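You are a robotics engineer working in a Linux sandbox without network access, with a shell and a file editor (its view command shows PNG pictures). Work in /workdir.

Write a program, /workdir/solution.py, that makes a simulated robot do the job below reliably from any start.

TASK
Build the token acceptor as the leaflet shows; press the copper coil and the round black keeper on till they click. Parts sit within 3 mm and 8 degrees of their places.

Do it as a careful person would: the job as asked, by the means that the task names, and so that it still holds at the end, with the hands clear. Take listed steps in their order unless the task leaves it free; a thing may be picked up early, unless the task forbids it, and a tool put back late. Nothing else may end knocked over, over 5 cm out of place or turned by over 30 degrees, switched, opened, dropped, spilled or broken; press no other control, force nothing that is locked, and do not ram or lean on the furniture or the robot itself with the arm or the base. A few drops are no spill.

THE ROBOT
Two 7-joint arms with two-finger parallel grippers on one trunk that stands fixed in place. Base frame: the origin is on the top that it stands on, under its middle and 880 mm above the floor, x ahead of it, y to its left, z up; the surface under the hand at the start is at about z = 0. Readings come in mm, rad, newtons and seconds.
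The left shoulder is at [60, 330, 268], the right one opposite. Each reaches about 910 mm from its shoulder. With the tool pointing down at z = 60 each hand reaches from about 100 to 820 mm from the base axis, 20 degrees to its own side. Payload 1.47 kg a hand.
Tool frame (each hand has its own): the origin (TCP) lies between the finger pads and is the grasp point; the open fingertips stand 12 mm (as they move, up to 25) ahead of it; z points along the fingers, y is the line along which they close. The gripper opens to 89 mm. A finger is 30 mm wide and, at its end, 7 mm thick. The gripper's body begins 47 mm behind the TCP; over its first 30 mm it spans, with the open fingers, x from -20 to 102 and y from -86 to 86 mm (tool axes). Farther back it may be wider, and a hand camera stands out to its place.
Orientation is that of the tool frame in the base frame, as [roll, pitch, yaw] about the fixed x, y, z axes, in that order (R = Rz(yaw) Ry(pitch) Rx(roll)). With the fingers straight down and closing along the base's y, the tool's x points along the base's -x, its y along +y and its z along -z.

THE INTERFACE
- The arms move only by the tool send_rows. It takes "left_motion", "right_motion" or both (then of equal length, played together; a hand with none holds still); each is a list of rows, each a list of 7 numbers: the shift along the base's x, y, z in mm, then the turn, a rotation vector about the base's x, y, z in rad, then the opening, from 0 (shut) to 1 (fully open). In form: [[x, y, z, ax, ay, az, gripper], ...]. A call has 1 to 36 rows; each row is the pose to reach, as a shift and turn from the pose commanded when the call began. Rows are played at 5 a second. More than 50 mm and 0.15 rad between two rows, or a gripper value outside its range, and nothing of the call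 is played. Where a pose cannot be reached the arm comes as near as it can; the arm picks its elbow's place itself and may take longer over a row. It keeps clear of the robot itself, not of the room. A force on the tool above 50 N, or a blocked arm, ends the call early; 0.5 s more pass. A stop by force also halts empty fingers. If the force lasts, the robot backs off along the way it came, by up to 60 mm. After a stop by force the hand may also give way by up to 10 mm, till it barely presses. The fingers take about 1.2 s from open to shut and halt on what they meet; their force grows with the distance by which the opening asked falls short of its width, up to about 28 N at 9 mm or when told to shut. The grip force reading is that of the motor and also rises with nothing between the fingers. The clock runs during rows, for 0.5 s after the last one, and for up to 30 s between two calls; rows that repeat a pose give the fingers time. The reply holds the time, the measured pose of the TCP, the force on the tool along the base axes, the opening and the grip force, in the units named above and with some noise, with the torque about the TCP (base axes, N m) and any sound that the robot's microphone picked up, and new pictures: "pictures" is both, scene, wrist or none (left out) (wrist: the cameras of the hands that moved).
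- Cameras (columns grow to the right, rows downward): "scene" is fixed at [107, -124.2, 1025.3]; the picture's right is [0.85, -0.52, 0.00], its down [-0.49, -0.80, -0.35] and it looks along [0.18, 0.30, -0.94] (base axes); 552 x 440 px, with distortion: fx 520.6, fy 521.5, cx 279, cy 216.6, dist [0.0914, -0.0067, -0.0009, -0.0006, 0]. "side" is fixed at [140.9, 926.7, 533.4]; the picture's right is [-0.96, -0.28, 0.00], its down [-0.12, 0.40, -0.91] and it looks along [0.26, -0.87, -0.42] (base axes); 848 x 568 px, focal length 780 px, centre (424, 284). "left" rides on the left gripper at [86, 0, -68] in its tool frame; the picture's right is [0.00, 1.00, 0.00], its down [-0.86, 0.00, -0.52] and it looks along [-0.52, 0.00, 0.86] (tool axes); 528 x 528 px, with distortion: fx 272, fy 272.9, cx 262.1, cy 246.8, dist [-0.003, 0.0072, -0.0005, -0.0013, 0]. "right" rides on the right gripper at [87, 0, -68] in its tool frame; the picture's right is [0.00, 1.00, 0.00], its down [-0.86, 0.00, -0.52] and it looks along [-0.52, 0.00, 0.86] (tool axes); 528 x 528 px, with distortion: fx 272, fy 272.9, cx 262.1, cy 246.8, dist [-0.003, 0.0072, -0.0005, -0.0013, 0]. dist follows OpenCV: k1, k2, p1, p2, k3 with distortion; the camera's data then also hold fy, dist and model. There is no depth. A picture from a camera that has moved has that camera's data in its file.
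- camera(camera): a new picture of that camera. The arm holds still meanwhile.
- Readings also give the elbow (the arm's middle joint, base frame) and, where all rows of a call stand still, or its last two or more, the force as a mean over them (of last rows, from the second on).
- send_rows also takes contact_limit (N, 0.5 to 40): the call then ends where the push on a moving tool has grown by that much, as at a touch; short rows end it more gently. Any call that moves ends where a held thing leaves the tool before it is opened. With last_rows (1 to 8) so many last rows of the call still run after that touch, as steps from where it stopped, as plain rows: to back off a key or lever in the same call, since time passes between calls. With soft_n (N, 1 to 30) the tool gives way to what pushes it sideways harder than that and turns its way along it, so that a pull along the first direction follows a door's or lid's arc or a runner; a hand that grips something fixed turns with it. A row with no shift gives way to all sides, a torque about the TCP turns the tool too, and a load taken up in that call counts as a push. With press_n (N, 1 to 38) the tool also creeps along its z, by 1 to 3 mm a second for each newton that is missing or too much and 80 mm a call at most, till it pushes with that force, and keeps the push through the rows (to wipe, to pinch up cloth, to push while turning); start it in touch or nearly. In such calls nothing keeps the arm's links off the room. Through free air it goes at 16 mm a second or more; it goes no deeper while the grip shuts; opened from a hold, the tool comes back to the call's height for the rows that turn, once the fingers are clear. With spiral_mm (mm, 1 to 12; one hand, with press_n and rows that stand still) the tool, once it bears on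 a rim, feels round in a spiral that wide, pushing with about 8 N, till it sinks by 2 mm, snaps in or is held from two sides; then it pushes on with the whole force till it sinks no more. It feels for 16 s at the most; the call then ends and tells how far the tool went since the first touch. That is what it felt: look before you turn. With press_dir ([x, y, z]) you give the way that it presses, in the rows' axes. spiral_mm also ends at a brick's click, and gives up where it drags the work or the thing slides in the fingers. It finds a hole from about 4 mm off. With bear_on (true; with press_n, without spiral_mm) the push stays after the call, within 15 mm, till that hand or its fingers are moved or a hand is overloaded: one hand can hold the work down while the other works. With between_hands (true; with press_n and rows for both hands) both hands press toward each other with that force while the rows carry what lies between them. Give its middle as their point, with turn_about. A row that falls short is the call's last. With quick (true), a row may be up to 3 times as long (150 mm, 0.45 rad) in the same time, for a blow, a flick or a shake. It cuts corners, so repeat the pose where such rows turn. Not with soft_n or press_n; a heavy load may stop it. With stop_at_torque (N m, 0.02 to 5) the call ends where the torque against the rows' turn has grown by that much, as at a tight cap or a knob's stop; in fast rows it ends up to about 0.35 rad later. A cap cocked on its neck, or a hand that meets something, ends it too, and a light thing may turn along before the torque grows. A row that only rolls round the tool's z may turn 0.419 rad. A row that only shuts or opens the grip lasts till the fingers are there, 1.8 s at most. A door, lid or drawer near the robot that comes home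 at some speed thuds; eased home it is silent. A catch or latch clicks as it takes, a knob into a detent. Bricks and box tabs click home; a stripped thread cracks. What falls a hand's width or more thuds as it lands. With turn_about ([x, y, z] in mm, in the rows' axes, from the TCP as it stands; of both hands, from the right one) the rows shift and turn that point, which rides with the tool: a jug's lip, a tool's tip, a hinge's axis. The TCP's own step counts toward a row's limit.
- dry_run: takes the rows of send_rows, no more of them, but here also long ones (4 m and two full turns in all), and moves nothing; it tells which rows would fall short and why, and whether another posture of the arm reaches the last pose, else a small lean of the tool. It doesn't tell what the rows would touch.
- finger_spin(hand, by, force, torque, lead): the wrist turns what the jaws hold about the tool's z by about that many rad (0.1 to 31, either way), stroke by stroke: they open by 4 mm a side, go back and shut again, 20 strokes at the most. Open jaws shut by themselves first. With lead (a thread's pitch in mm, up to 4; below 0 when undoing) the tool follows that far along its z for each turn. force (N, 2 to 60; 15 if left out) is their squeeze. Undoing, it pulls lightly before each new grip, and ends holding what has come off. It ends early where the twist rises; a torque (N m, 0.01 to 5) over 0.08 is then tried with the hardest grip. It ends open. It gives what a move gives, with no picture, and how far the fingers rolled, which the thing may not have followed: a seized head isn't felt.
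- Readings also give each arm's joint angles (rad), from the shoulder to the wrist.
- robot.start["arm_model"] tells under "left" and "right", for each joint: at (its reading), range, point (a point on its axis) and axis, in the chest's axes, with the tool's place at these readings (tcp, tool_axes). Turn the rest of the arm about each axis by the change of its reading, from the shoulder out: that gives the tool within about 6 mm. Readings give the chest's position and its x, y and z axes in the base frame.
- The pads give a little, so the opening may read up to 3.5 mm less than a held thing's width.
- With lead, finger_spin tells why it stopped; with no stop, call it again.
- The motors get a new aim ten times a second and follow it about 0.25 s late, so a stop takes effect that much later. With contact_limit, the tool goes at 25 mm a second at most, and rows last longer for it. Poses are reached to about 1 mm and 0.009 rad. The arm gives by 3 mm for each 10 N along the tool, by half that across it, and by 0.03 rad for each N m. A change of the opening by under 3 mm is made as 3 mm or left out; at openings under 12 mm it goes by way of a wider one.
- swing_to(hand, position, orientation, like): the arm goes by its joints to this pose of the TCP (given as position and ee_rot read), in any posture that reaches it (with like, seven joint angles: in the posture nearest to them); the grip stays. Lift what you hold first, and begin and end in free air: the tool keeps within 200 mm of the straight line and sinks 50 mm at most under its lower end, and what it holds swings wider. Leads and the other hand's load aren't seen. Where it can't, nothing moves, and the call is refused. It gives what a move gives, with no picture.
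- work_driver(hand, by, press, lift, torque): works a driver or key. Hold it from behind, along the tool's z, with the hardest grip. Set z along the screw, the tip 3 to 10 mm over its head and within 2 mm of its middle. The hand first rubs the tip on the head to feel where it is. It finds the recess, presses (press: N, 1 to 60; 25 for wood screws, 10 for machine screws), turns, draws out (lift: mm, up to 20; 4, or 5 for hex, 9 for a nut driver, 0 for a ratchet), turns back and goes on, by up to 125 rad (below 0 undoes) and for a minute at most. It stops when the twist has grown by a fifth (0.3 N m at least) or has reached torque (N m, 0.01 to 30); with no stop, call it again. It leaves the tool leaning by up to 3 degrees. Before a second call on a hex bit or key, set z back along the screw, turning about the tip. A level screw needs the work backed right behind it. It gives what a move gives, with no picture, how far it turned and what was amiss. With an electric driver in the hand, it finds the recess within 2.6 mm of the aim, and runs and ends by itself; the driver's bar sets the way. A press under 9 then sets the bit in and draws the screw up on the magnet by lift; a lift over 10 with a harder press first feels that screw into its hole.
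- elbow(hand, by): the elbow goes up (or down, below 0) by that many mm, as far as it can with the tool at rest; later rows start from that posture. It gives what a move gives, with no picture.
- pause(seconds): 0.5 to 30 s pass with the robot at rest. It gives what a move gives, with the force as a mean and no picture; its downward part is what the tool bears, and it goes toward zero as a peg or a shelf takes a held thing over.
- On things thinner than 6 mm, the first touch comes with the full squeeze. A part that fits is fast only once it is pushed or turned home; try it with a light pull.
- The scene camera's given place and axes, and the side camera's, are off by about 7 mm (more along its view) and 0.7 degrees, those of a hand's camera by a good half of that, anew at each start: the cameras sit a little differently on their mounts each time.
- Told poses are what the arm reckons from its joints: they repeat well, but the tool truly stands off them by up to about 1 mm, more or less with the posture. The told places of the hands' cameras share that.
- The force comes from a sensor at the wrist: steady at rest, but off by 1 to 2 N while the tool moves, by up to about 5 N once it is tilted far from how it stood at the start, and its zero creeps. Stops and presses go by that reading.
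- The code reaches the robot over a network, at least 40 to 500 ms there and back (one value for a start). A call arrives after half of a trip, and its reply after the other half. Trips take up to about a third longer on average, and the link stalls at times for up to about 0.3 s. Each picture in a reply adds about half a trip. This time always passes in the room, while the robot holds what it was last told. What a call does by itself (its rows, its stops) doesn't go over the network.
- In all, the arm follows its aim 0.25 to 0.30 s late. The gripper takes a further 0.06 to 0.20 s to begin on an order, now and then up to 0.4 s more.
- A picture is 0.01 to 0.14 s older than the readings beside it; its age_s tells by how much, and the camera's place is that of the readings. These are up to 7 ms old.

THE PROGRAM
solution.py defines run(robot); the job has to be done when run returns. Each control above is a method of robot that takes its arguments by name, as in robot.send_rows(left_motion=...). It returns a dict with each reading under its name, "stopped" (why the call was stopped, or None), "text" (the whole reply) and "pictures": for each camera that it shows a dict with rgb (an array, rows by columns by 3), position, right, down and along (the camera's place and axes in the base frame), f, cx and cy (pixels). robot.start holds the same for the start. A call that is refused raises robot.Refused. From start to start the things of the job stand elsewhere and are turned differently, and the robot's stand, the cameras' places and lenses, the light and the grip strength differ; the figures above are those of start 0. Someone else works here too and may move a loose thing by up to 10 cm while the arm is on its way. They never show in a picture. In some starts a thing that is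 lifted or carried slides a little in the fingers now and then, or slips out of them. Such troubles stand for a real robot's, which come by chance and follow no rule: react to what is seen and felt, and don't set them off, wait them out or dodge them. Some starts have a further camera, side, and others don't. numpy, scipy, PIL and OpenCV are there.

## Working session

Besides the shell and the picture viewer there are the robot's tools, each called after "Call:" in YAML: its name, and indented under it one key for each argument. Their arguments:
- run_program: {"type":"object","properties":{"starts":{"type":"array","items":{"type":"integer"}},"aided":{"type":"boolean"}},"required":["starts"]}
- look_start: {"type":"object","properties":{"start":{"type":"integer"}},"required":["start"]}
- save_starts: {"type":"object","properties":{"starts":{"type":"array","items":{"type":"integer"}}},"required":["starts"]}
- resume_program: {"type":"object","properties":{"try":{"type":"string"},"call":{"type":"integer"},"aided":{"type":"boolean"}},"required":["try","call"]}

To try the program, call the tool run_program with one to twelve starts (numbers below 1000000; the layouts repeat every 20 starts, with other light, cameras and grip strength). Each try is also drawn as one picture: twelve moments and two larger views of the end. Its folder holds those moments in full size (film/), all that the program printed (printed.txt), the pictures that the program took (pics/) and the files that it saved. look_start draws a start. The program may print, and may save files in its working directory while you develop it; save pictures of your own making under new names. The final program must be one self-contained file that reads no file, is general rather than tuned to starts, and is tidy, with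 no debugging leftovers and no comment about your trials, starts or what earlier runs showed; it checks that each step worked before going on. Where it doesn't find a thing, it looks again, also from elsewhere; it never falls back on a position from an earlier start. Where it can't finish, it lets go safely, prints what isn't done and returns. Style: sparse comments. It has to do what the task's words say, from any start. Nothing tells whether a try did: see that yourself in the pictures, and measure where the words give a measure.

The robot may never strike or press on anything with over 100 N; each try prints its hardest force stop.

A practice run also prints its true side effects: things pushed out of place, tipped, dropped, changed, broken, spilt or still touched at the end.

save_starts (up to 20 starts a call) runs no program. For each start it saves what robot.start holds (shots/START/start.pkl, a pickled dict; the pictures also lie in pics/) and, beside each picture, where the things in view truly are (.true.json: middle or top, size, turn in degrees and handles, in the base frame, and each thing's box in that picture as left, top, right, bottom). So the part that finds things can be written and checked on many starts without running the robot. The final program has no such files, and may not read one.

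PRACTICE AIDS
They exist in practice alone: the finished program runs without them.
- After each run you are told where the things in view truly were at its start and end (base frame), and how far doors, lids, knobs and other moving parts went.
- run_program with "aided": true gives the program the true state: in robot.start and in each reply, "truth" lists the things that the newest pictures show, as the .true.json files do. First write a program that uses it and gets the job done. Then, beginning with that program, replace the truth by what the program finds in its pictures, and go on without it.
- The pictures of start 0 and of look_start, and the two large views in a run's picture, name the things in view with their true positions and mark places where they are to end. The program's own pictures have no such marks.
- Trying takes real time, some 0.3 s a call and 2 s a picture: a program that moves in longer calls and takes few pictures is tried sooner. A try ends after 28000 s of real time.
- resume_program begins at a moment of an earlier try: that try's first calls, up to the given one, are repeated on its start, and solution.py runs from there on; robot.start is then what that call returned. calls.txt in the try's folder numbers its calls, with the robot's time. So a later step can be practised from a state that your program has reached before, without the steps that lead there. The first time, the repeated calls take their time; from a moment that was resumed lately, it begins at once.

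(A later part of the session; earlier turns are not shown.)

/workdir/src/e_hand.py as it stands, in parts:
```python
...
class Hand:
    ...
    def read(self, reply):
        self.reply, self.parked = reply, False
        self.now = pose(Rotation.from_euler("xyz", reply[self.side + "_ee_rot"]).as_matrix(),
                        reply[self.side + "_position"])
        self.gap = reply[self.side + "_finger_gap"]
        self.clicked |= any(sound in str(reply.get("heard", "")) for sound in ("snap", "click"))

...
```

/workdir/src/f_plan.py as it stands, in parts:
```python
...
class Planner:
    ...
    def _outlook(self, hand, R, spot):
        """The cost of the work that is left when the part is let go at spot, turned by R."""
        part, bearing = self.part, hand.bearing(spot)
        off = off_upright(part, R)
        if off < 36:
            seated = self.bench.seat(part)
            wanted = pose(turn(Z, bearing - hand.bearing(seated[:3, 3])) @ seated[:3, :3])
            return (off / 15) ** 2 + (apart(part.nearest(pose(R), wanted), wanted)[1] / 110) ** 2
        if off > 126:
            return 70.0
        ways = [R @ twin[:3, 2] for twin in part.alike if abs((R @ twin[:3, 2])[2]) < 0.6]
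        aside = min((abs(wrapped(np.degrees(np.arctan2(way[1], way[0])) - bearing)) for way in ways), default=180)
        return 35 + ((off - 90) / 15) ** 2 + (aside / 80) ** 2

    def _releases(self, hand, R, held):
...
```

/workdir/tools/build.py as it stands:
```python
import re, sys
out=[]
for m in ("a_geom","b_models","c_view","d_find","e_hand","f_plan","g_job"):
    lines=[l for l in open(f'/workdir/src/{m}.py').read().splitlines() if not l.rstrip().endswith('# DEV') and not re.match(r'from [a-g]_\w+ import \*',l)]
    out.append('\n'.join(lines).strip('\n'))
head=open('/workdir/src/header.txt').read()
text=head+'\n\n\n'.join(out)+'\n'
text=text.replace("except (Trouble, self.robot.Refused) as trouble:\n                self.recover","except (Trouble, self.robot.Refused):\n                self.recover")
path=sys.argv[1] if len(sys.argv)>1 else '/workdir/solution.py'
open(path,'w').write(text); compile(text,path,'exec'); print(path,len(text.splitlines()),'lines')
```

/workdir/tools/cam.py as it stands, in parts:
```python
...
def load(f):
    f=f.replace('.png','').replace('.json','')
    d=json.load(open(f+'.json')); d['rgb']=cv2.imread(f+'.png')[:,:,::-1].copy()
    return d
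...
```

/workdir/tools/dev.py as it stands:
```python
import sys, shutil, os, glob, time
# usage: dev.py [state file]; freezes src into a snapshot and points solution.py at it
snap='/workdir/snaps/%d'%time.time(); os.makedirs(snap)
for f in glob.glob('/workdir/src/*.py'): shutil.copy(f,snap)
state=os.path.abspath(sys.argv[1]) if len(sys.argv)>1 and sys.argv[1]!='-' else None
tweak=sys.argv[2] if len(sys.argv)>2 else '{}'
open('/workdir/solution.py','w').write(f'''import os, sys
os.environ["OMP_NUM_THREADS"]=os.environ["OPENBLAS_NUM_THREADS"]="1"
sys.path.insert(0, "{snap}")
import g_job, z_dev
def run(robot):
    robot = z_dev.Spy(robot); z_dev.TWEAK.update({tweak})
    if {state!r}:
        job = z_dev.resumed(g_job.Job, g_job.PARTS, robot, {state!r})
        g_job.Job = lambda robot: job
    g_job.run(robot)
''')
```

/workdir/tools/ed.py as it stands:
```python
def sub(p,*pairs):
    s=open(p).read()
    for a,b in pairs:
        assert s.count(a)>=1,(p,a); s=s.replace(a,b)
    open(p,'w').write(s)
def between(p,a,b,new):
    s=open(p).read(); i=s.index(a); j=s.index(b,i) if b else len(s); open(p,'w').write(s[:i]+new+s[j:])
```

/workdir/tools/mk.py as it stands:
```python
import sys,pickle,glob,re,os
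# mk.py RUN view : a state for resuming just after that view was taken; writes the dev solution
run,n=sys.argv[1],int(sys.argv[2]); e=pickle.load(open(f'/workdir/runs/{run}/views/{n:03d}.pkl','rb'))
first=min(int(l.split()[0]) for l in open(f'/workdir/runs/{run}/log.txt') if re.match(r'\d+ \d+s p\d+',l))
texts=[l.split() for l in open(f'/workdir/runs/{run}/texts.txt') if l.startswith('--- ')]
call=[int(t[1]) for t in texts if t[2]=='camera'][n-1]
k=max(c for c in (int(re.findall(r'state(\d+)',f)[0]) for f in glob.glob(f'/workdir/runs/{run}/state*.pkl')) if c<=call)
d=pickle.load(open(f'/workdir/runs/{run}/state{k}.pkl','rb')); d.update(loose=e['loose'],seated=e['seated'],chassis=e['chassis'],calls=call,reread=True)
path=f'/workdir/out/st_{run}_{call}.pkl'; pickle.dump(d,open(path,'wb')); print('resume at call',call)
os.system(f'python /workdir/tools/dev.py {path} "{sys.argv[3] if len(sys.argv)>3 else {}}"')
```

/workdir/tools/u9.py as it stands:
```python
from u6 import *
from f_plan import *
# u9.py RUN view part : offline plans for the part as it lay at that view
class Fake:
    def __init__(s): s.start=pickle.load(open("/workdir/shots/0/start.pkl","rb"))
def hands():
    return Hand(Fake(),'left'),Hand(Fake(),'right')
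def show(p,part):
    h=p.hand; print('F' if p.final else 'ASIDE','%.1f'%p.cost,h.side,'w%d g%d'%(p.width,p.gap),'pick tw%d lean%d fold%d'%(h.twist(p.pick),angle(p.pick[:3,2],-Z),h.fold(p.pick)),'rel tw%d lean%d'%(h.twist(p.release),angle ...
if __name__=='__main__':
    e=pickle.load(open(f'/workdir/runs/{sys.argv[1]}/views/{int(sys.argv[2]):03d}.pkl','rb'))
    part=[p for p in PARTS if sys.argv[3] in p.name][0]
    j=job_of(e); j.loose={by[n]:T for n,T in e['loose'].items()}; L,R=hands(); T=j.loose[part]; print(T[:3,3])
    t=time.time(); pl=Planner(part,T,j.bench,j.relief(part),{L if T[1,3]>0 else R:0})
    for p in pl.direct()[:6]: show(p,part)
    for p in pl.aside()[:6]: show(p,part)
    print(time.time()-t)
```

```bash
cd /workdir && head -24 runs/021_start18/log.txt | cut -c1-150; python tools/mk.py 019_start16 26
```

```text
291 741s p0 checkpoint
296 752s p2 inspect gate plate 0.25 ([ 311.89 -107.13    9.89] [-0.05 -0.3   0.95])
298 758s p3 inspect gate plate 0.77 ([ 308.78 -126.83   54.46] [-0.   -0.93  0.38])
299 758s p3 plan gate plate False 24.64 right 35 50.00 -51.35 24.00 -91.31 43.69 [-12.     0.    19.32]
301 782s p4 pregrasp 0.71 [-0.3  0.1  0. ][-0.1 -0.1  0.1]
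302 787s p4 at pick [ 0.2 -0.   0. ][-0.1 -0.1 -0. ] None
303 789s p4 grip 36.00 35
306 801s p4 put down [-0.1 -0.   0.3][-0.2 -0.1 -0.2] None
313 819s p6 inspect gate plate 0.74 ([ 246.61 -377.3     0.4 ] [-0. -0.  1.])
314 819s p6 plan gate plate True 1.18 right 12 27.00 -0.20 0.14 36.39 0.00 [ 0.    0.   19.92]
316 833s p7 pregrasp 0.82 [0.1 0.  0. ][ 0.   0.1 -0. ]
317 838s p7 at pick [0.  0.5 0.4][ 0.3 -0.2 -0.2] None
318 840s p7 grip 12.00 12
321 847s p8 in hand 0.75 [ 0.2 -0.1 -0.1][ 0.1 -0.4  0.1]
321 847s p8 frame 0.52 [ 0.4 -0.2 -0.1][-0.  0. -0.]
323 860s p8 down 0 [0.7 0.1 0.2][-0.   0.   0.2] 4 True
326 864s p9 frame 0.50 [ 0.2  0.  -0.1][-0.1  0.  -0. ]
326 864s p9 seated gate plate 0.76 [ 0.7 -0.4  0.1][-0.7 -0.2  0.1]
326 864s p9 checkpoint
332 876s p11 inspect return lever 0.90 ([391.21 -35.44  17.61] [0. 0. 1.])
333 876s p11 plan return lever True 3.05 right 14 29.00 -99.82 0.05 -44.29 0.00 [-10.     3.83  21.97]
335 884s p12 pregrasp 0.86 [ 0.2 -0.2 -0. ][-0.  0.  0.]
336 889s p12 at pick [0.  0.3 0.2][ 0.  -0.2  0. ] None
337 891s p12 grip 13.90 14
resume at call 99
```

Call:
resume_program:
  try: "019_start16"
  call: 99
  aided: true

```text
start 16: the program ran to its end; ended at 600 s after 164 calls; force stops 0; side effects: none; picture: runs/022_start16/film.png
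truly, at the start (base frame, mm): token rail middle [215.0, 35.0, 18.0], turned -169.0 degrees; slug magnet middle [249.0, -212.0, 20.0], turned 47.0 degrees; weighing rocker middle [377.0, 123.0, 10.0], turned -5.0 degrees; credit switch middle [273.0, -263.0, 18.0], turned -9.0 degrees; gate plate middle [412.0, -170.0, 22.0], turned -94.0 degrees; return lever middle [412.0, -53.0, 18.0], turned -71.0 degrees; lockout coil middle [330.0, 102.0, 20.0], turned -166.0 degrees; lever keeper middle [295.0, -198.0, 20.0], turned -15.0 degrees; token acceptor chassis middle [255.0, -78.0, 49.0], turned -90.0 degrees; order card middle [444.0, -70.0, 541.0], turned 178.0 degrees; token acceptor work board middle [320.0, -80.0, 6.0], turned -90.0 degrees; sponge middle [453.0, -176.0, 556.0]; token acceptor leaflet middle [588.0, 92.0, 133.0], turned -90.0 degrees; counter zero key middle [492.0, -288.0, 33.0], slid to -0.0 (shut 0.0, open 3.0); token counter weighing pan middle [570.0, -270.0, 85.0], slid to 0.0 (shut -2.0, open 24.0); ink pad middle [603.0, -175.0, 548.0], turned -88.0 degrees
truly, at the end (base frame, mm): token rail middle [229.0, -58.0, 47.0], turned -102.0 degrees; slug magnet middle [283.0, -76.0, 49.0], turned 90.0 degrees; weighing rocker middle [265.0, -38.0, 48.0], turned -90.0 degrees; credit switch middle [245.0, -114.0, 47.0], turned -90.0 degrees; gate plate middle [256.0, -80.0, 69.0], turned -90.0 degrees; return lever middle [254.0, -147.0, 69.0], turned -90.0 degrees; lockout coil middle [282.0, -108.0, 49.0], turned 163.0 degrees; lever keeper middle [291.0, -136.0, 82.0], turned 74.0 degrees; wash card middle [230.0, -630.0, 1.0], turned -175.0 degrees; wash card middle [360.0, -620.0, 1.0], turned -98.0 degrees; ticket printer switch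 middle [460.0, -612.0, 78.0], turned to 40.0 degrees (shut 0.0, open 40.0); print key middle [502.0, -570.0, 98.0], slid to -0.0 (shut 0.0, open 3.0); sealer time dial middle [526.0, 430.0, 27.0], turned to -0.0 degrees (shut 0.0, open 180.0); token counter switch middle [485.0, -323.0, 29.0], turned to -0.0 degrees (shut 0.0, open 40.0); counter zero key middle [492.0, -288.0, 33.0], slid to -0.0 (shut 0.0, open 3.0); ticket printer lid middle [577.0, -570.0, 101.0], turned to -0.0 degrees (shut 0.0, open 100.0)
truly, parts that move: counter zero key slides from 0 (shut) to 3 (open) mm: -0 at the start, -0 to -0 on the way, -0 at the end; token counter weighing pan slides from -2 (shut) to 24 (open) mm: 0 at the start, 0 to 0 on the way, 0 at the end; sealer time dial turns from 0 (shut) to 180 (open) degrees: -0 at the start, -0 to -0 on the way, -0 at the end; sealer arm turns from 0 (shut) to 20 (open) degrees: -0 at the start, -0 to -0 on the way, -0 at the end; token counter switch turns from 0 (shut) to 40 (open) degrees: -0 at the start, -0 to -0 on the way, -0 at the end; ticket printer switch turns from 0 (shut) to 40 (open) degrees: 40 at the start, 40 to 40 on the way, 40 at the end; print key slides from 0 (shut) to 3 (open) mm: -0 at the start, -0 to -0 on the way, -0 at the end; ticket printer lid turns from 0 (shut) to 100 (open) degrees: -0 at the start, -0 to -0 on the way, -0 at the end
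The token acceptor is built.
```

```bash
cd /workdir && head -16 runs/022_start16/log.txt | cut -c1-150; python tools/mk.py 019_start17 56
```

```text
99 237s p0 checkpoint
104 244s p2 inspect weighing rocker 0.84 ([276.53 -29.6   56.98] [ 0.36 -0.1   0.93])
105 244s p2 plan weighing rocker False 18.26 right 16 31.00 3.25 21.66 32.01 0.00 [26.    4.29 20.49]
107 262s p3 pregrasp 0.82 [ 0.5  0.1 -0. ][-0.   0.   0.5]
108 267s p3 at pick [0.1 0.  0.1][0.2 0.3 0.2] None
109 268s p3 grip 15.90 16
111 276s p3 put down [0.9 0.  1. ][ 0.1 -0.   0.3] None
117 287s p5 inspect weighing rocker 1.02 ([ 348.38 -335.73    7.14] [-0.  0.  1.])
118 287s p5 plan weighing rocker True 4.22 right 15 30.00 21.68 0.04 27.19 0.00 [-2.   -0.74 24.48]
120 294s p6 pregrasp 1.04 [ 0.1 -0.1 -0. ][ 0.  -0.  -0.1]
121 299s p6 at pick [0.3 0.1 0.1][-0.2  0.2  0. ] None
122 301s p6 grip 14.80 15
125 306s p7 in hand 0.83 [-0.   0.2  0.1][0.  0.1 0.1]
125 306s p7 frame 0.73 [ 0.  -0.   0.1][ 0.1 -0.  -0.1]
127 314s p7 down 0 [ 0.3  0.2 -0.8][-0.   0.1 -0.1] 4 False
130 316s p8 frame 0.76 [ 0.1  0.  -0.1][ 0.1  0.  -0. ]
resume at call 183
```

Call:
resume_program:
  try: "019_start17"
  call: 183
  aided: true

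```text
start 17: the program ran to its end; ended at 753 s after 131 calls; force stops 0; side effects: none; picture: runs/023_start17/film.png
truly, at the start (base frame, mm): token rail middle [208.0, -153.0, 18.0], turned 142.0 degrees; slug magnet middle [295.0, -270.0, 8.0], turned 94.0 degrees; weighing rocker middle [345.0, 212.0, 7.0], turned 43.0 degrees; credit switch middle [288.0, -229.0, 13.0], turned -49.0 degrees; gate plate middle [398.0, -173.0, 22.0], turned 81.0 degrees; return lever middle [426.0, 65.0, 18.0], turned 48.0 degrees; lockout coil middle [399.0, 147.0, 20.0], turned -17.0 degrees; lever keeper middle [471.0, -29.0, 20.0], turned 94.0 degrees; token acceptor chassis middle [255.0, -28.0, 49.0], turned -90.0 degrees; token acceptor work board middle [320.0, -30.0, 6.0], turned -90.0 degrees; token acceptor leaflet middle [597.0, 131.0, 133.0], turned -90.0 degrees; counter zero key middle [492.0, -238.0, 33.0], slid to -0.0 (shut 0.0, open 3.0); token counter weighing pan middle [570.0, -220.0, 85.0], slid to 0.0 (shut -2.0, open 24.0); token counter switch middle [485.0, -273.0, 29.0], turned to -0.0 degrees (shut 0.0, open 40.0)
truly, at the end (base frame, mm): token rail middle [229.0, -8.0, 47.0], turned -102.0 degrees; slug magnet middle [283.0, -26.0, 49.0], turned 91.0 degrees; weighing rocker middle [264.0, 12.0, 48.0], turned -94.0 degrees; credit switch middle [245.0, -64.0, 47.0], turned -90.0 degrees; gate plate middle [255.0, -30.0, 69.0], turned -90.0 degrees; return lever middle [255.0, -98.0, 69.0], turned -90.0 degrees; lockout coil middle [282.0, -58.0, 49.0], turned -112.0 degrees; lever keeper middle [291.0, -86.0, 82.0], turned 88.0 degrees; wash card middle [230.0, -580.0, 1.0], turned -175.0 degrees; wash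 card middle [360.0, -570.0, 1.0], turned -98.0 degrees; ticket printer switch middle [460.0, -562.0, 78.0], turned to 40.0 degrees (shut 0.0, open 40.0); print key middle [502.0, -520.0, 98.0], slid to -0.0 (shut 0.0, open 3.0); ticket printer lid middle [577.0, -520.0, 101.0], turned to -0.0 degrees (shut 0.0, open 100.0); token counter switch middle [485.0, -273.0, 29.0], turned to -0.0 degrees (shut 0.0, open 40.0); counter zero key middle [492.0, -238.0, 33.0], slid to -0.0 (shut 0.0, open 3.0); ticket roll middle [630.0, -385.0, 29.0], turned 90.0 degrees
truly, parts that move: counter zero key slides from 0 (shut) to 3 (open) mm: -0 at the start, -0 to -0 on the way, -0 at the end; token counter weighing pan slides from -2 (shut) to 24 (open) mm: 0 at the start, 0 to 0 on the way, 0 at the end; token counter switch turns from 0 (shut) to 40 (open) degrees: -0 at the start, -0 to -0 on the way, -0 at the end; sealer time dial turns from 0 (shut) to 180 (open) degrees: 0 at the start, 0 to 0 on the way, 0 at the end; sealer arm turns from 0 (shut) to 20 (open) degrees: -0 at the start, -0 to -0 on the way, -0 at the end; ticket printer switch turns from 0 (shut) to 40 (open) degrees: 40 at the start, 40 to 40 on the way, 40 at the end; print key slides from 0 (shut) to 3 (open) mm: -0 at the start, -0 to -0 on the way, -0 at the end; ticket printer lid turns from 0 (shut) to 100 (open) degrees: -0 at the start, -0 to -0 on the way, -0 at the end
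The token acceptor is built.
```

```bash
cd /workdir && head -16 runs/023_start17/log.txt | cut -c1-150; python tools/mk.py 019_start15 88
```

```text
183 439s p0 checkpoint
188 447s p2 inspect lockout coil 0.75 ([487.11  31.24   7.42] [0. 0. 1.])
189 447s p2 plan lockout coil False 21.41 left 22 37.00 35.69 48.00 -0.00 47.99 [-14.     0.    25.46]
192 475s p3 pregrasp 0.67 [-0.4 -0.   0. ][-0. -0. -0.]
193 479s p3 at pick [0.4 0.4 0.4][ 0.3 -0.   0.1] None
194 481s p3 grip 22.00 22
197 493s p3 put down [1.  0.6 1.1][-0.  -0.1  0.1] None
203 507s p5 inspect lockout coil 0.88 ([320.14 106.17  19.17] [0. 0. 1.])
204 507s p5 plan lockout coil True 1.71 left 22 37.00 60.00 0.03 -29.84 0.00 [ 0.    0.   19.96]
207 517s p6 pregrasp 0.82 [-0.6 -0.1 -0. ][-0. -0.  0.]
208 522s p6 at pick [ 0.  -0.1  0.9][-0.   0.3 -0.1] None
209 523s p6 grip 20.40 22
212 531s p7 in hand 0.74 [-0.   0.2 -0.6][ 0. -0.  0.]
212 531s p7 frame 0.61 [-0.  -0.6 -0.1][ 0.  -0.2 -0.3]
214 537s p7 down 0 [ 0.2 -0.3  0.6][-0.   0.1  0.2] 4 True
217 540s p8 frame 0.58 [-0.1  0.1  0. ][ 0.  -0.1  0. ]
resume at call 340
```

Call:
resume_program:
  try: "019_start15"
  call: 340
  aided: true

```text
start 15: the program ran to its end; ended at 848 s after 15 calls; force stops 0; side effects: none; picture: runs/024_start15/film.png
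truly, at the start (base frame, mm): token rail middle [146.0, 166.0, 6.0], turned 101.0 degrees; slug magnet middle [207.0, 266.0, 20.0], turned -99.0 degrees; weighing rocker middle [385.0, 339.0, 7.0], turned 144.0 degrees; credit switch middle [266.0, -24.0, 18.0], turned -55.0 degrees; gate plate middle [412.0, 30.0, 22.0], turned -94.0 degrees; return lever middle [426.0, 166.0, 18.0], turned -55.0 degrees; lockout coil middle [403.0, 290.0, 20.0], turned -173.0 degrees; lever keeper middle [334.0, -4.0, 20.0], turned -123.0 degrees; order card middle [445.0, 140.0, 541.0], turned -180.0 degrees; sponge middle [454.0, 47.0, 556.0]; token acceptor chassis middle [255.0, 122.0, 49.0], turned -90.0 degrees; token acceptor work board middle [320.0, 120.0, 6.0], turned -90.0 degrees; counter zero key middle [492.0, -88.0, 33.0], slid to -0.0 (shut 0.0, open 3.0); token counter weighing pan middle [570.0, -70.0, 85.0], slid to 0.0 (shut -2.0, open 24.0); token counter switch middle [485.0, -123.0, 29.0], turned to -0.0 degrees (shut 0.0, open 40.0); folded tea towel middle [535.0, -150.0, 548.0], turned -89.0 degrees
truly, at the end (base frame, mm): token rail middle [229.0, 141.0, 47.0], turned 77.0 degrees; slug magnet middle [283.0, 124.0, 49.0], turned -90.0 degrees; weighing rocker middle [264.0, 162.0, 48.0], turned -90.0 degrees; credit switch middle [245.0, 86.0, 47.0], turned -90.0 degrees; gate plate middle [255.0, 120.0, 69.0], turned -90.0 degrees; return lever middle [254.0, 53.0, 69.0], turned -90.0 degrees; lockout coil middle [282.0, 92.0, 49.0], turned 111.0 degrees; lever keeper middle [291.0, 64.0, 82.0], turned -134.0 degrees; wash card middle [230.0, -430.0, 1.0], turned -175.0 degrees; wash card middle [360.0, -420.0, 1.0], turned -98.0 degrees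; ticket printer switch middle [460.0, -412.0, 78.0], turned to 40.0 degrees (shut 0.0, open 40.0); print key middle [502.0, -370.0, 98.0], slid to -0.0 (shut 0.0, open 3.0); laundry scale middle [440.0, -680.0, 47.0], turned -90.0 degrees; sealer time dial middle [526.0, 630.0, 27.0], turned to -0.0 degrees (shut 0.0, open 180.0); ticket printer lid middle [577.0, -370.0, 101.0], turned to -0.0 degrees (shut 0.0, open 100.0); cloth napkin middle [82.0, -702.0, 1.0], its own corners [[-87.0, -544.0, 1.0], [-75.0, -848.0, 3.0], [232.0, -849.0, 1.0], [221.0, -545.0, 1.0]], 100% lying open
truly, parts that move: counter zero key slides from 0 (shut) to 3 (open) mm: -0 at the start, -0 to -0 on the way, -0 at the end; token counter weighing pan slides from -2 (shut) to 24 (open) mm: 0 at the start, 0 to 0 on the way, 0 at the end; token counter switch turns from 0 (shut) to 40 (open) degrees: -0 at the start, -0 to -0 on the way, -0 at the end; sealer time dial turns from 0 (shut) to 180 (open) degrees: -0 at the start, -0 to -0 on the way, -0 at the end; ticket printer switch turns from 0 (shut) to 40 (open) degrees: 40 at the start, 40 to 40 on the way, 40 at the end; print key slides from 0 (shut) to 3 (open) mm: -0 at the start, -0 to -0 on the way, -0 at the end; ticket printer lid turns from 0 (shut) to 100 (open) degrees: -0 at the start, -0 to -0 on the way, -0 at the end
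The token acceptor is built.
```

```bash
cd /workdir && python tools/dev.py - "{'drop':{'*':(0.3,0.95)}}" && cat solution.py | head -8
```

```text
import os, sys
os.environ["OMP_NUM_THREADS"]=os.environ["OPENBLAS_NUM_THREADS"]="1"
sys.path.insert(0, "/workdir/snaps/1798938530")
import g_job, z_dev
def run(robot):
    robot = z_dev.Spy(robot); z_dev.TWEAK.update({'drop':{'*':(0.3,0.95)}})
    if None:
        job = z_dev.resumed(g_job.Job, g_job.PARTS, robot, None)
```

Call:
run_program:
  starts: [20,22,24,27]
  aided: true

```text
start 20: the program ran to its end; ended at 1274 s after 558 calls; force stops 0; side effects: none; picture: runs/025_start20/film.png
truly, at the start (base frame, mm): token rail middle [147.0, 31.0, 14.0], turned 153.0 degrees; slug magnet middle [145.0, -89.0, 8.0], turned -8.0 degrees; weighing rocker middle [386.0, 292.0, 7.0], turned -138.0 degrees; credit switch middle [398.0, -133.0, 6.0], turned 176.0 degrees; gate plate middle [400.0, -16.0, 22.0], turned 173.0 degrees; return lever middle [310.0, 206.0, 18.0], turned 88.0 degrees; lockout coil middle [283.0, 282.0, 8.0], turned -131.0 degrees; lever keeper middle [314.0, -112.0, 20.0], turned 55.0 degrees; order card middle [445.0, 90.0, 541.0], turned -180.0 degrees; sponge middle [467.0, -18.0, 556.0]; token acceptor chassis middle [255.0, 72.0, 49.0], turned -90.0 degrees; token acceptor work board middle [320.0, 70.0, 6.0], turned -90.0 degrees; token acceptor leaflet middle [599.0, 244.0, 133.0], turned -91.0 degrees; token counter weighing pan middle [570.0, -120.0, 85.0], slid to 0.0 (shut -2.0, open 24.0); counter zero key middle [492.0, -138.0, 33.0], slid to -0.0 (shut 0.0, open 3.0); token counter switch middle [485.0, -173.0, 29.0], turned to -0.0 degrees (shut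 0.0, open 40.0)
truly, at the end (base frame, mm): token rail middle [229.0, 92.0, 47.0], turned 78.0 degrees; slug magnet middle [283.0, 74.0, 49.0], turned -90.0 degrees; weighing rocker middle [264.0, 112.0, 48.0], turned -89.0 degrees; credit switch middle [244.0, 36.0, 47.0], turned -90.0 degrees; gate plate middle [255.0, 70.0, 69.0], turned -90.0 degrees; return lever middle [254.0, 3.0, 69.0], turned -90.0 degrees; lockout coil middle [282.0, 42.0, 49.0], turned 0.0 degrees; lever keeper middle [291.0, 14.0, 82.0], turned 37.0 degrees; wash card middle [230.0, -480.0, 1.0], turned -175.0 degrees; wash card middle [360.0, -470.0, 1.0], turned -98.0 degrees; ticket printer switch middle [460.0, -462.0, 78.0], turned to 40.0 degrees (shut 0.0, open 40.0); print key middle [502.0, -420.0, 98.0], slid to -0.0 (shut 0.0, open 3.0); sealer time dial middle [526.0, 580.0, 27.0], turned to -0.0 degrees (shut 0.0, open 180.0); ticket printer lid middle [577.0, -420.0, 101.0], turned to -0.0 degrees (shut 0.0, open 100.0); laundry scale middle [440.0, -730.0, 47.0], turned -90.0 degrees; weighing tray middle [230.0, 770.0, 6.0], turned -90.0 degrees
truly, parts that move: token counter weighing pan slides from -2 (shut) to 24 (open) mm: 0 at the start, 0 to 0 on the way, 0 at the end; counter zero key slides from 0 (shut) to 3 (open) mm: -0 at the start, -0 to -0 on the way, -0 at the end; token counter switch turns from 0 (shut) to 40 (open) degrees: -0 at the start, -0 to -0 on the way, -0 at the end; sealer time dial turns from 0 (shut) to 180 (open) degrees: -0 at the start, -0 to -0 on the way, -0 at the end; ticket printer switch turns from 0 (shut) to 40 (open) degrees: 40 at the start, 40 to 40 on the way, 40 at the end; print key slides from 0 (shut) to 3 (open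) mm: -0 at the start, -0 to -0 on the way, -0 at the end; ticket printer lid turns from 0 (shut) to 100 (open) degrees: -0 at the start, -0 to -0 on the way, -0 at the end
The token acceptor is built.

start 22: the program ran to its end; ended at 1077 s after 498 calls; force stops 0; side effects: none; picture: runs/025_start22/film.png
truly, at the start (base frame, mm): token rail middle [154.0, -224.0, 14.0], turned -129.0 degrees; slug magnet middle [173.0, -159.0, 20.0], turned -76.0 degrees; weighing rocker middle [327.0, 132.0, 10.0], turned 136.0 degrees; credit switch middle [295.0, -292.0, 6.0], turned 129.0 degrees; gate plate middle [412.0, -170.0, 22.0], turned -94.0 degrees; return lever middle [407.0, 113.0, 17.0], turned -25.0 degrees; lockout coil middle [254.0, 101.0, 20.0], turned 165.0 degrees; lever keeper middle [335.0, -172.0, 20.0], turned 11.0 degrees; sponge middle [461.0, -182.0, 556.0]; order card middle [445.0, -60.0, 541.0], turned -180.0 degrees; token acceptor chassis middle [255.0, -78.0, 49.0], turned -90.0 degrees; counter zero key middle [492.0, -288.0, 33.0], slid to -0.0 (shut 0.0, open 3.0); token counter weighing pan middle [570.0, -270.0, 85.0], slid to 0.0 (shut -2.0, open 24.0); token acceptor work board middle [320.0, -80.0, 6.0], turned -90.0 degrees; token counter switch middle [485.0, -323.0, 29.0], turned to -0.0 degrees (shut 0.0, open 40.0); token acceptor leaflet middle [598.0, 97.0, 133.0], turned -90.0 degrees
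truly, at the end (base frame, mm): token rail middle [229.0, -57.0, 47.0], turned -102.0 degrees; slug magnet middle [283.0, -75.0, 49.0], turned -33.0 degrees; weighing rocker middle [264.0, -37.0, 48.0], turned -90.0 degrees; credit switch middle [245.0, -114.0, 47.0], turned -90.0 degrees; gate plate middle [255.0, -80.0, 69.0], turned -90.0 degrees; return lever middle [254.0, -147.0, 69.0], turned -90.0 degrees; lockout coil middle [282.0, -108.0, 49.0], turned 155.0 degrees; lever keeper middle [291.0, -136.0, 82.0], turned -172.0 degrees; weighing tray middle [230.0, 620.0, 6.0], turned -90.0 degrees; wash card middle [230.0, -630.0, 1.0], turned -175.0 degrees; wash card middle [360.0, -620.0, 1.0], turned -98.0 degrees; sealer time dial middle [526.0, 430.0, 27.0], turned to -0.0 degrees (shut 0.0, open 180.0); token counter switch middle [485.0, -323.0, 29.0], turned to -0.0 degrees (shut 0.0, open 40.0); counter zero key middle [492.0, -288.0, 33.0], slid to -0.0 (shut 0.0, open 3.0); sealer arm middle [580.0, 619.0, 148.0], turned to -0.0 degrees (shut 0.0, open 20.0); token counter weighing pan middle [570.0, -270.0, 85.0], slid to 0.0 (shut -2.0, open 24.0)
truly, parts that move: counter zero key slides from 0 (shut) to 3 (open) mm: -0 at the start, -0 to -0 on the way, -0 at the end; token counter weighing pan slides from -2 (shut) to 24 (open) mm: 0 at the start, 0 to 0 on the way, 0 at the end; token counter switch turns from 0 (shut) to 40 (open) degrees: -0 at the start, -0 to -0 on the way, -0 at the end; sealer time dial turns from 0 (shut) to 180 (open) degrees: -0 at the start, -0 to -0 on the way, -0 at the end; sealer arm turns from 0 (shut) to 20 (open) degrees: -0 at the start, -0 to -0 on the way, -0 at the end; ticket printer switch turns from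 0 (shut) to 40 (open) degrees: 40 at the start, 40 to 40 on the way, 40 at the end; print key slides from 0 (shut) to 3 (open) mm: -0 at the start, -0 to -0 on the way, -0 at the end; ticket printer lid turns from 0 (shut) to 100 (open) degrees: -0 at the start, -0 to -0 on the way, -0 at the end
The token acceptor is built.

start 24: the program ran to its end; ended at 915 s after 428 calls; force stops 0; side effects: none; picture: runs/025_start24/film.png
truly, at the start (base frame, mm): token rail middle [141.0, 18.0, 12.0], turned 136.0 degrees; slug magnet middle [265.0, -263.0, 20.0], turned -142.0 degrees; weighing rocker middle [394.0, 144.0, 7.0], turned 87.0 degrees; credit switch middle [300.0, -217.0, 18.0], turned 9.0 degrees; gate plate middle [412.0, -170.0, 22.0], turned -94.0 degrees; return lever middle [417.0, -68.0, 18.0], turned 91.0 degrees; lockout coil middle [321.0, 160.0, 8.0], turned 135.0 degrees; lever keeper middle [357.0, -298.0, 8.0], turned -122.0 degrees; order card middle [445.0, -60.0, 541.0], turned -180.0 degrees; sponge middle [450.0, -181.0, 556.0]; token acceptor chassis middle [255.0, -78.0, 49.0], turned -90.0 degrees; token acceptor work board middle [320.0, -80.0, 6.0], turned -90.0 degrees; token acceptor leaflet middle [590.0, 90.0, 133.0], turned -90.0 degrees; counter zero key middle [492.0, -288.0, 33.0], slid to -0.0 (shut 0.0, open 3.0); token counter weighing pan middle [570.0, -270.0, 85.0], slid to 0.0 (shut -2.0, open 24.0); token counter switch middle [485.0, -323.0, 29.0], turned to -0.0 degrees (shut 0.0, open 40.0)
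truly, at the end (base frame, mm): token rail middle [229.0, -58.0, 47.0], turned 78.0 degrees; slug magnet middle [283.0, -76.0, 49.0], turned -90.0 degrees; weighing rocker middle [264.0, -38.0, 48.0], turned -90.0 degrees; credit switch middle [245.0, -114.0, 47.0], turned -90.0 degrees; gate plate middle [255.0, -80.0, 69.0], turned -90.0 degrees; return lever middle [255.0, -147.0, 69.0], turned -90.0 degrees; lockout coil middle [282.0, -108.0, 49.0], turned 125.0 degrees; lever keeper middle [291.0, -136.0, 82.0], turned -113.0 degrees; weighing tray middle [230.0, 620.0, 6.0], turned -90.0 degrees; wash card middle [230.0, -630.0, 1.0], turned -175.0 degrees; wash card middle [360.0, -620.0, 1.0], turned -98.0 degrees; ticket printer switch middle [460.0, -612.0, 78.0], turned to 40.0 degrees (shut 0.0, open 40.0); print key middle [502.0, -570.0, 98.0], slid to -0.0 (shut 0.0, open 3.0); sealer time dial middle [526.0, 430.0, 27.0], turned to 0.0 degrees (shut 0.0, open 180.0); token counter switch middle [485.0, -323.0, 29.0], turned to -0.0 degrees (shut 0.0, open 40.0); counter zero key middle [492.0, -288.0, 33.0], slid to -0.0 (shut 0.0, open 3.0)
truly, parts that move: counter zero key slides from 0 (shut) to 3 (open) mm: -0 at the start, -0 to -0 on the way, -0 at the end; token counter weighing pan slides from -2 (shut) to 24 (open) mm: 0 at the start, 0 to 0 on the way, 0 at the end; token counter switch turns from 0 (shut) to 40 (open) degrees: -0 at the start, -0 to -0 on the way, -0 at the end; sealer time dial turns from 0 (shut) to 180 (open) degrees: 0 at the start, 0 to 0 on the way, 0 at the end; sealer arm turns from 0 (shut) to 20 (open) degrees: -0 at the start, -0 to -0 on the way, -0 at the end; ticket printer switch turns from 0 (shut) to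 40 (open) degrees: 40 at the start, 40 to 40 on the way, 40 at the end; print key slides from 0 (shut) to 3 (open) mm: -0 at the start, -0 to -0 on the way, -0 at the end; ticket printer lid turns from 0 (shut) to 100 (open) degrees: -0 at the start, -0 to -0 on the way, -0 at the end
The token acceptor is built.

start 27: the program ran to its end; ended at 913 s after 418 calls; force stops 0; side effects: none; picture: runs/025_start27/film.png
truly, at the start (base frame, mm): token rail middle [152.0, 125.0, 14.0], turned -141.0 degrees; slug magnet middle [145.0, -196.0, 8.0], turned 150.0 degrees; weighing rocker middle [332.0, 233.0, 7.0], turned 40.0 degrees; credit switch middle [414.0, -189.0, 8.0], turned 59.0 degrees; gate plate middle [412.0, -70.0, 22.0], turned -94.0 degrees; return lever middle [398.0, 157.0, 18.0], turned -175.0 degrees; lockout coil middle [259.0, 209.0, 20.0], turned -106.0 degrees; lever keeper middle [465.0, 120.0, 20.0], turned 78.0 degrees; token acceptor chassis middle [255.0, 22.0, 49.0], turned -90.0 degrees; order card middle [445.0, 40.0, 541.0], turned -180.0 degrees; sponge middle [453.0, -63.0, 556.0]; token acceptor work board middle [320.0, 20.0, 6.0], turned -90.0 degrees; counter zero key middle [492.0, -188.0, 33.0], slid to -0.0 (shut 0.0, open 3.0); token counter weighing pan middle [570.0, -170.0, 85.0], slid to 0.0 (shut -2.0, open 24.0); token counter switch middle [485.0, -223.0, 29.0], turned to -0.0 degrees (shut 0.0, open 40.0); folded tea towel middle [535.0, -250.0, 548.0], turned -89.0 degrees
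truly, at the end (base frame, mm): token rail middle [229.0, 42.0, 47.0], turned 78.0 degrees; slug magnet middle [283.0, 24.0, 49.0], turned 90.0 degrees; weighing rocker middle [264.0, 62.0, 48.0], turned -91.0 degrees; credit switch middle [245.0, -13.0, 47.0], turned -90.0 degrees; gate plate middle [255.0, 20.0, 69.0], turned -90.0 degrees; return lever middle [255.0, -47.0, 69.0], turned -90.0 degrees; lockout coil middle [282.0, -8.0, 49.0], turned 173.0 degrees; lever keeper middle [291.0, -36.0, 82.0], turned 46.0 degrees; wash card middle [230.0, -530.0, 1.0], turned -175.0 degrees; wash card middle [360.0, -520.0, 1.0], turned -98.0 degrees; print key middle [502.0, -470.0, 98.0], slid to -0.0 (shut 0.0, open 3.0); sealer time dial middle [526.0, 530.0, 27.0], turned to 0.0 degrees (shut 0.0, open 180.0); weighing tray middle [230.0, 720.0, 6.0], turned -90.0 degrees; ticket printer lid middle [577.0, -470.0, 101.0], turned to -0.0 degrees (shut 0.0, open 100.0); token counter switch middle [485.0, -223.0, 29.0], turned to -0.0 degrees (shut 0.0, open 40.0); laundry scale middle [440.0, -780.0, 47.0], turned -90.0 degrees
truly, parts that move: counter zero key slides from 0 (shut) to 3 (open) mm: -0 at the start, -0 to -0 on the way, -0 at the end; token counter weighing pan slides from -2 (shut) to 24 (open) mm: 0 at the start, 0 to 0 on the way, 0 at the end; token counter switch turns from 0 (shut) to 40 (open) degrees: -0 at the start, -0 to -0 on the way, -0 at the end; sealer time dial turns from 0 (shut) to 180 (open) degrees: 0 at the start, 0 to 0 on the way, 0 at the end; print key slides from 0 (shut) to 3 (open) mm: -0 at the start, -0 to -0 on the way, -0 at the end; ticket printer lid turns from 0 (shut) to 100 (open) degrees: -0 at the start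, -0 to -0 on the way, -0 at the end; sealer arm turns from 0 (shut) to 20 (open) degrees: -0 at the start, -0 to -0 on the way, -0 at the end; ticket printer switch turns from 0 (shut) to 40 (open) degrees: 40 at the start, 40 to 40 on the way, 40 at the end
The token acceptor is built.
```

```bash
cd /workdir && for s in 20 22 24 27; do echo "== $s"; grep "TROUBLE\|gone\|search\|UNSEATED\|unreach\|REFUSED\|False [0-9]\|slid?" runs/025_start$s/log.txt | grep -v "TROUBLE dropped\|on purpose" | cut -c1-135; done; python - <<'E'
import pickle,glob
e=pickle.load(open(sorted(glob.glob('/workdir/runs/025_start22/views/*.pkl'))[-1],'rb')); print(e['truth']['slug magnet'])
e=pickle.load(open(sorted(glob.glob('/workdir/runs/025_start22/views/*.pkl'))[10],'rb')); print(e['truth']['slug magnet'])
E
```

```text
== 20
45 101s p15 inspect slug magnet gone
53 111s p19 search slug magnet left [283.46 -16.22  19.44]
95 205s p29 inspect weighing rocker gone
104 217s p33 search weighing rocker left [355.49 118.78  19.13]
110 231s p35 plan weighing rocker False 43.14 left 15 30.00 -85.38 12.00 -68.87 59.00 [ 4.   -0.74 22.48]
125 272s p38 plan weighing rocker False 41.49 left 15 30.00 -68.90 24.00 -68.97 52.00 [ 8.   -0.74 21.48]
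140 311s p41 plan weighing rocker False 42.26 left 15 30.00 -81.75 12.00 -69.00 59.00 [ 7.   -0.66 21.48]
154 353s p44 inspect weighing rocker gone
162 366s p48 search weighing rocker left [365.38 290.89   6.74]
168 383s p50 plan weighing rocker False 41.77 left 15 30.00 -1.71 24.00 -69.06 59.00 [ 6.   -0.73 22.48]
182 428s p53 inspect weighing rocker gone
191 438s p57 search weighing rocker left [389.05 308.     6.36]
197 458s p59 plan weighing rocker False 42.18 left 15 30.00 -94.01 24.00 -69.16 59.00 [ 7.   -0.71 22.48]
211 503s p62 inspect weighing rocker gone
220 514s p66 search weighing rocker left [376.22 302.74   6.89]
226 530s p68 plan weighing rocker False 41.62 left 15 30.00 -61.71 24.00 -69.16 59.00 [ 7.   -0.74 22.48]
241 574s p71 plan weighing rocker False 36.67 left 14 29.00 22.69 0.43 60.10 0.43 [ 0.   -0.88 18.97]
254 610s p74 plan weighing rocker False 22.77 left 40 55.00 -28.38 14.40 -68.15 59.00 [-4.   -1.73 23.37]
305 739s p85 inspect token rail gone
314 751s p89 search token rail left [ 66.86 -35.85   6.24]
365 865s p101 TROUBLE the lockout coil is not where it was
404 946s p108 unreachable 12.39 right
== 22
54 124s p17 slid? 0.78 [-0.9  0.3  1.9][-0.  -3.2  0.2]
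70 150s p21 plan weighing rocker False 37.94 left 14 29.00 -7.44 2.15 61.74 2.15 [10.   -0.88 20.47]
84 184s p24 plan weighing rocker False 26.09 left 40 55.00 -29.48 14.65 -67.97 59.00 [-6.    1.73 23.37]
114 255s p30 plan weighing rocker False 17.58 right 15 20.00 27.81 24.33 62.48 48.42 [-10.    -0.74  27.48]
134 311s p34 TROUBLE the right arm did not get there (stopped in row 12 (right hand): the held thing left the tool; the commanded pose 
142 325s p36 inspect weighing rocker gone
151 336s p40 search weighing rocker right [ 355.28 -336.74    7.3 ]
157 359s p42 plan weighing rocker False 20.18 right 40 55.00 28.74 9.40 67.84 59.00 [-7.    1.73 22.37]
192 439s p50 plan token rail False 6.05 right 12 27.00 -4.41 19.06 30.50 25.51 [16.    0.   21.92]
407 901s p101 inspect lever keeper gone
416 912s p105 search lever keeper right [ 413.95 -241.42   21.99]
422 922s p107 plan lever keeper False 42.40 right 16 31.00 64.09 12.00 67.57 59.00 [-8.    0.   23.49]
428 941s p108 TROUBLE the right arm did not get there (stopped in row 16 (right hand): the held thing left the tool; the commanded pose
436 955s p110 inspect lever keeper gone
445 968s p114 search lever keeper right False
454 982s p118 search lever keeper left [ 340.64 -205.72   20.97]
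461 996s p120 plan lever keeper False 8.81 right 16 31.00 72.71 0.00 67.22 59.00 [-8.   -0.   20.99]
== 24
89 194s p24 plan weighing rocker False 36.67 left 14 29.00 54.16 2.03 60.12 2.03 [ 0.   -0.88 19.97]
103 226s p27 plan weighing rocker False 22.93 left 40 55.00 -29.31 14.26 -67.62 59.00 [-4.   -1.73 23.37]
123 280s p31 TROUBLE the left arm did not get there (stopped in row 6 (left hand): the held thing left the tool; the commanded pose is 
135 302s p33 unreachable 8.96 right
173 378s p41 inspect token rail gone
182 390s p45 search token rail left [120.76 -12.17   5.78]
311 668s p78 unreachable 5.00 right
328 708s p81 inspect return lever gone
336 718s p85 search return lever right [ 264.24 -106.85   69.08]
341 727s p87 plan return lever False 49.17 right 14 23.00 -15.42 24.00 70.28 59.00 [ 4.   -3.83 29.47]
355 759s p90 plan return lever False 8.23 right 14 29.00 62.78 24.00 68.92 59.00 [-6.   -3.83 26.97]
== 27
106 219s p28 plan token rail False 15.74 left 62 77.00 42.81 0.03 -66.62 59.00 [-12.     0.    17.86]
157 336s p39 plan lockout coil False 15.43 right 22 37.00 10.02 24.00 67.85 44.00 [-0.    0.   25.96]
196 418s p47 plan credit switch False 36.73 right 12 27.00 39.00 0.62 61.53 0.62 [10.    0.   17.92]
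210 453s p50 plan credit switch False 12.60 right 38 53.00 -31.52 24.00 67.09 44.00 [-2.    4.   23.06]
239 522s p56 plan credit switch False 24.01 right 38 53.00 -29.84 24.00 68.46 44.00 [ 4.   -4.   24.06]
314 687s p77 inspect return lever gone
322 697s p81 search return lever left [361.58 -47.47  17.02]
329 711s p83 plan return lever False 43.87 right 14 29.00 20.37 24.00 69.87 59.00 [-4.   -3.83 29.47]
343 746s p86 plan return lever False 7.12 right 14 29.00 63.29 24.00 69.23 59.00 [-6.   -3.83 26.97]
{'name': 'slug magnet', 'centre': [283.0, -75.0, 49.0], 'size': [16.0, 22.0, 16.0], 'yaw': -33.0, 'tilt': 90, 'foot_top_z': [41.0, 57.0]}
{'name': 'slug magnet', 'centre': [173.0, -159.0, 20.0], 'size': [16.0, 22.0, 16.0], 'yaw': -76.0, 'tilt': 0, 'foot_top_z': [12.0, 28.0]}
```

```bash
cd /workdir && python - <<'E'
import sys; sys.path.insert(0,'tools')
from ed import *
sub('src/f_plan.py',("""        return 35 + ((off - 90) / 15) ** 2 + (aside / 80) ** 2
""","""        topples = part is ROCKER and abs(R[2, 0]) > 0.7
        return 35 + ((off - 90) / 15) ** 2 + (aside / 80) ** 2 + 15 * topples
"""))
E
cd tools && export OMP_NUM_THREADS=1 OPENBLAS_NUM_THREADS=1; for n in 36 39 42 51 60 69; do python u9.py 025_start20 $n rocker | sed -n '1,2p;4p'; done; sed -n '/p101 /p;/p10[0-8] /p' ../runs/025_start20/log.txt | cut -c1-140; grep -n "p3[1-3] " ../runs/025_start24/log.txt | cut -c1-160
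```

```text
[355.33 118.69  19.12]
ASIDE 48.1 left w40 g55 pick tw-3 lean12 fold352 rel tw-68 lean59 [346. 340.  27.]
ASIDE 48.8 left w40 g55 pick tw-3 lean12 fold351 rel tw-67 lean51 [347. 339.  29.]
[370.12 310.51   7.23]
ASIDE 47.7 left w40 g55 pick tw12 lean12 fold297 rel tw-68 lean59 [346. 340.  27.]
ASIDE 48.3 left w40 g55 pick tw12 lean12 fold296 rel tw-67 lean51 [347. 339.  29.]
[366.3  307.35   6.71]
ASIDE 47.9 left w40 g55 pick tw15 lean12 fold291 rel tw-68 lean59 [346. 341.  27.]
ASIDE 48.3 left w40 g55 pick tw15 lean12 fold291 rel tw-67 lean51 [346. 340.  29.]
[365.49 290.76   7.08]
ASIDE 48.0 left w40 g55 pick tw82 lean12 fold242 rel tw-68 lean59 [346. 340.  27.]
ASIDE 48.4 left w40 g55 pick tw-94 lean12 fold229 rel tw-68 lean59 [342. 340.  27.]
[389.04 307.19   6.7 ]
ASIDE 48.0 left w40 g55 pick tw-4 lean12 fold316 rel tw-68 lean59 [346. 341.  27.]
ASIDE 48.4 left w40 g55 pick tw-4 lean12 fold316 rel tw-67 lean51 [346. 340.  29.]
[376.18 302.94   6.87]
ASIDE 48.1 left w40 g55 pick tw18 lean12 fold301 rel tw-68 lean59 [346. 341.  27.]
ASIDE 48.8 left w40 g55 pick tw18 lean12 fold301 rel tw-67 lean51 [347. 339.  29.]
362 858s p100 inspect lockout coil 0.69 ([278.08 174.39  19.27] [0. 0. 1.])
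363 858s p100 plan lockout coil True 6.49 left 22 37.00 -63.48 0.02 -17.42 0.00 [-4.   -0.   19.96]
365 865s p101 pregrasp -0.05 [0. 0. 0.][0. 0. 0.]
365 865s p101 pregrasp -0.05 [0. 0. 0.][0. 0. 0.]
365 865s p101 TROUBLE the lockout coil is not where it was
365 865s p101 TROUBLE the lockout coil is not where it was
373 880s p103 inspect lockout coil 0.70 ([278.29 174.65  19.42] [ 0. -0.  1.])
374 880s p103 plan lockout coil True 10.74 left 22 37.00 116.23 0.02 -48.07 0.00 [ 4.    0.   25.96]
377 892s p104 pregrasp 0.92 [-0.5 -0.4 -0. ][-0. -0.  0.]
378 896s p104 at pick [0.4 0.3 0.2][-0.   0.1 -0.1] None
379 898s p104 grip 21.50 22
382 907s p105 in hand 0.86 [ 0.  -0.   0.3][ 0. -0.  0.]
382 907s p105 frame 0.70 [-0.2 -0.2 -0. ][0.1 0.  0. ]
386 916s p105 down 0 [ 0.3 -0.   0.6][-0.1 -0.1 -0.1] 4 True
389 919s p106 frame 0.72 [ 0.1  0.4 -0.2][0.1 0.  0. ]
389 919s p106 seated lockout coil 0.78 [ 0.4 -0.3  0. ][ 0.   0.2 -0. ]
392 926s p106 touch [-0.2  0.2  1. ][-0. -0. -0.]
393 928s p106 press 16 [-0.   0.1  0.7][-0.2 -0.1  0. ] (-4.70 3.80 17.70) False
394 930s p106 press 27 [-0.2  0.1 -0.2][-0.1 -0.1  0. ] (-8.40 8.80 30.20) True
395 931s p106 checkpoint
403 946s p108 inspect credit switch 0.97 ([ 401.87 -134.74    5.84] [-0.  0.  1.])
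404 946s p108 unreachable 12.39 right
405 946s p108 plan credit switch True 13.06 right 38 53.00 -123.70 0.03 -62.17 0.00 [-6.   -4.   20.56]
49:120 272s p31 pregrasp 0.94 [-0.3 -0.1 -0. ][ 0.  -0.  -0.2]
50:121 277s p31 at pick [ 0.5  0.3 -0.2][0.  0.3 0.3] None
51:122 278s p31 grip 14.80 15
52:123 280s p31 TROUBLE the left arm did not get there (stopped in row 6 (left hand): the held thing left the tool; the commanded pose is now the measured one)
53:132 296s p33 inspect weighing rocker 0.98 ([272.88  61.38  19.23] [0. 0. 1.])
54:135 302s p33 unreachable 8.96 right
55:136 302s p33 plan weighing rocker True 9.08 left 15 30.00 35.04 12.00 -33.46 11.95 [-3.    0.73 27.98]
```

```bash
cd /workdir && python tools/build.py && python - <<'E'
import ast,re,collections
src=open('/workdir/solution.py').read(); tree=ast.parse(src)
names=collections.Counter(re.findall(r'[A-Za-z_]\w*',src))
for n in ast.walk(tree):
    if isinstance(n,(ast.FunctionDef,ast.ClassDef)) and names[n.name]<2: print('unused def',n.name)
    if isinstance(n,ast.FunctionDef):
        loads={x.id for x in ast.walk(n) if isinstance(x,ast.Name) and isinstance(x.ctx,ast.Load)}
        for x in ast.walk(n):
            if isinstance(x,ast.Name) and isinstance(x.ctx,ast.Store) and x.id not in loads and x.id!='_': print('unused local',n.name,x.id)
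        for a in n.args.args:
            if a.arg not in loads and a.arg!='self': print('unused arg',n.name,a.arg)
for n in tree.body:
    if isinstance(n,ast.Assign):
        for x in ast.walk(n):
            if isinstance(x,ast.Name) and isinstance(x.ctx,ast.Store) and names[x.id]<2: print('unused global',x.id)
st={x.attr for x in ast.walk(tree) if isinstance(x,ast.Attribute) and isinstance(x.ctx,ast.Store)}; ld={x.attr for x in ast.walk(tree) if isinstance(x,ast.Attribute) and isinstance(x.ctx,ast.Load)}
print('attrs never read',st-ld)
print('long',[(i+1,len(l)) for i,l in enumerate(src.splitlines()) if len(l)>130])
print([l for l in src.splitlines() if '#' in l]); print(re.findall(r'.*(?:open\(|pickle|truth|print\().*',src))
E
```

```text
/workdir/solution.py 1646 lines
unused def run
attrs never read set()
long [(434, 133), (648, 131), (1315, 133)]
['# ---------------------------------------------------------------- poses and solids', '# ---------------------------------------------------------------- what things look like', '# ---------------------------------------------------------------- pictures', '# ---------------------------------------------------------------- fitting shapes to pictures', '# ---------------------------------------------------------------- finding the parts', '# ---------------------------------------------------------------- moving the hands', '# ---------------------------------------------------------------- choosing how to take a part and where to put it', '# ---------------------------------------------------------------- the job', '    # ---- looking', '    # ---- taking a part', '    # ---- putting it down', '    # ---- the whole job']
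['                print("A hand could not be parked:", trouble)', '        print("The token acceptor is built.")', '        print(f"Stopped: {trouble}. Not fitted:", ", ".join(part.name for part in PARTS if part not in job.seated))']
```

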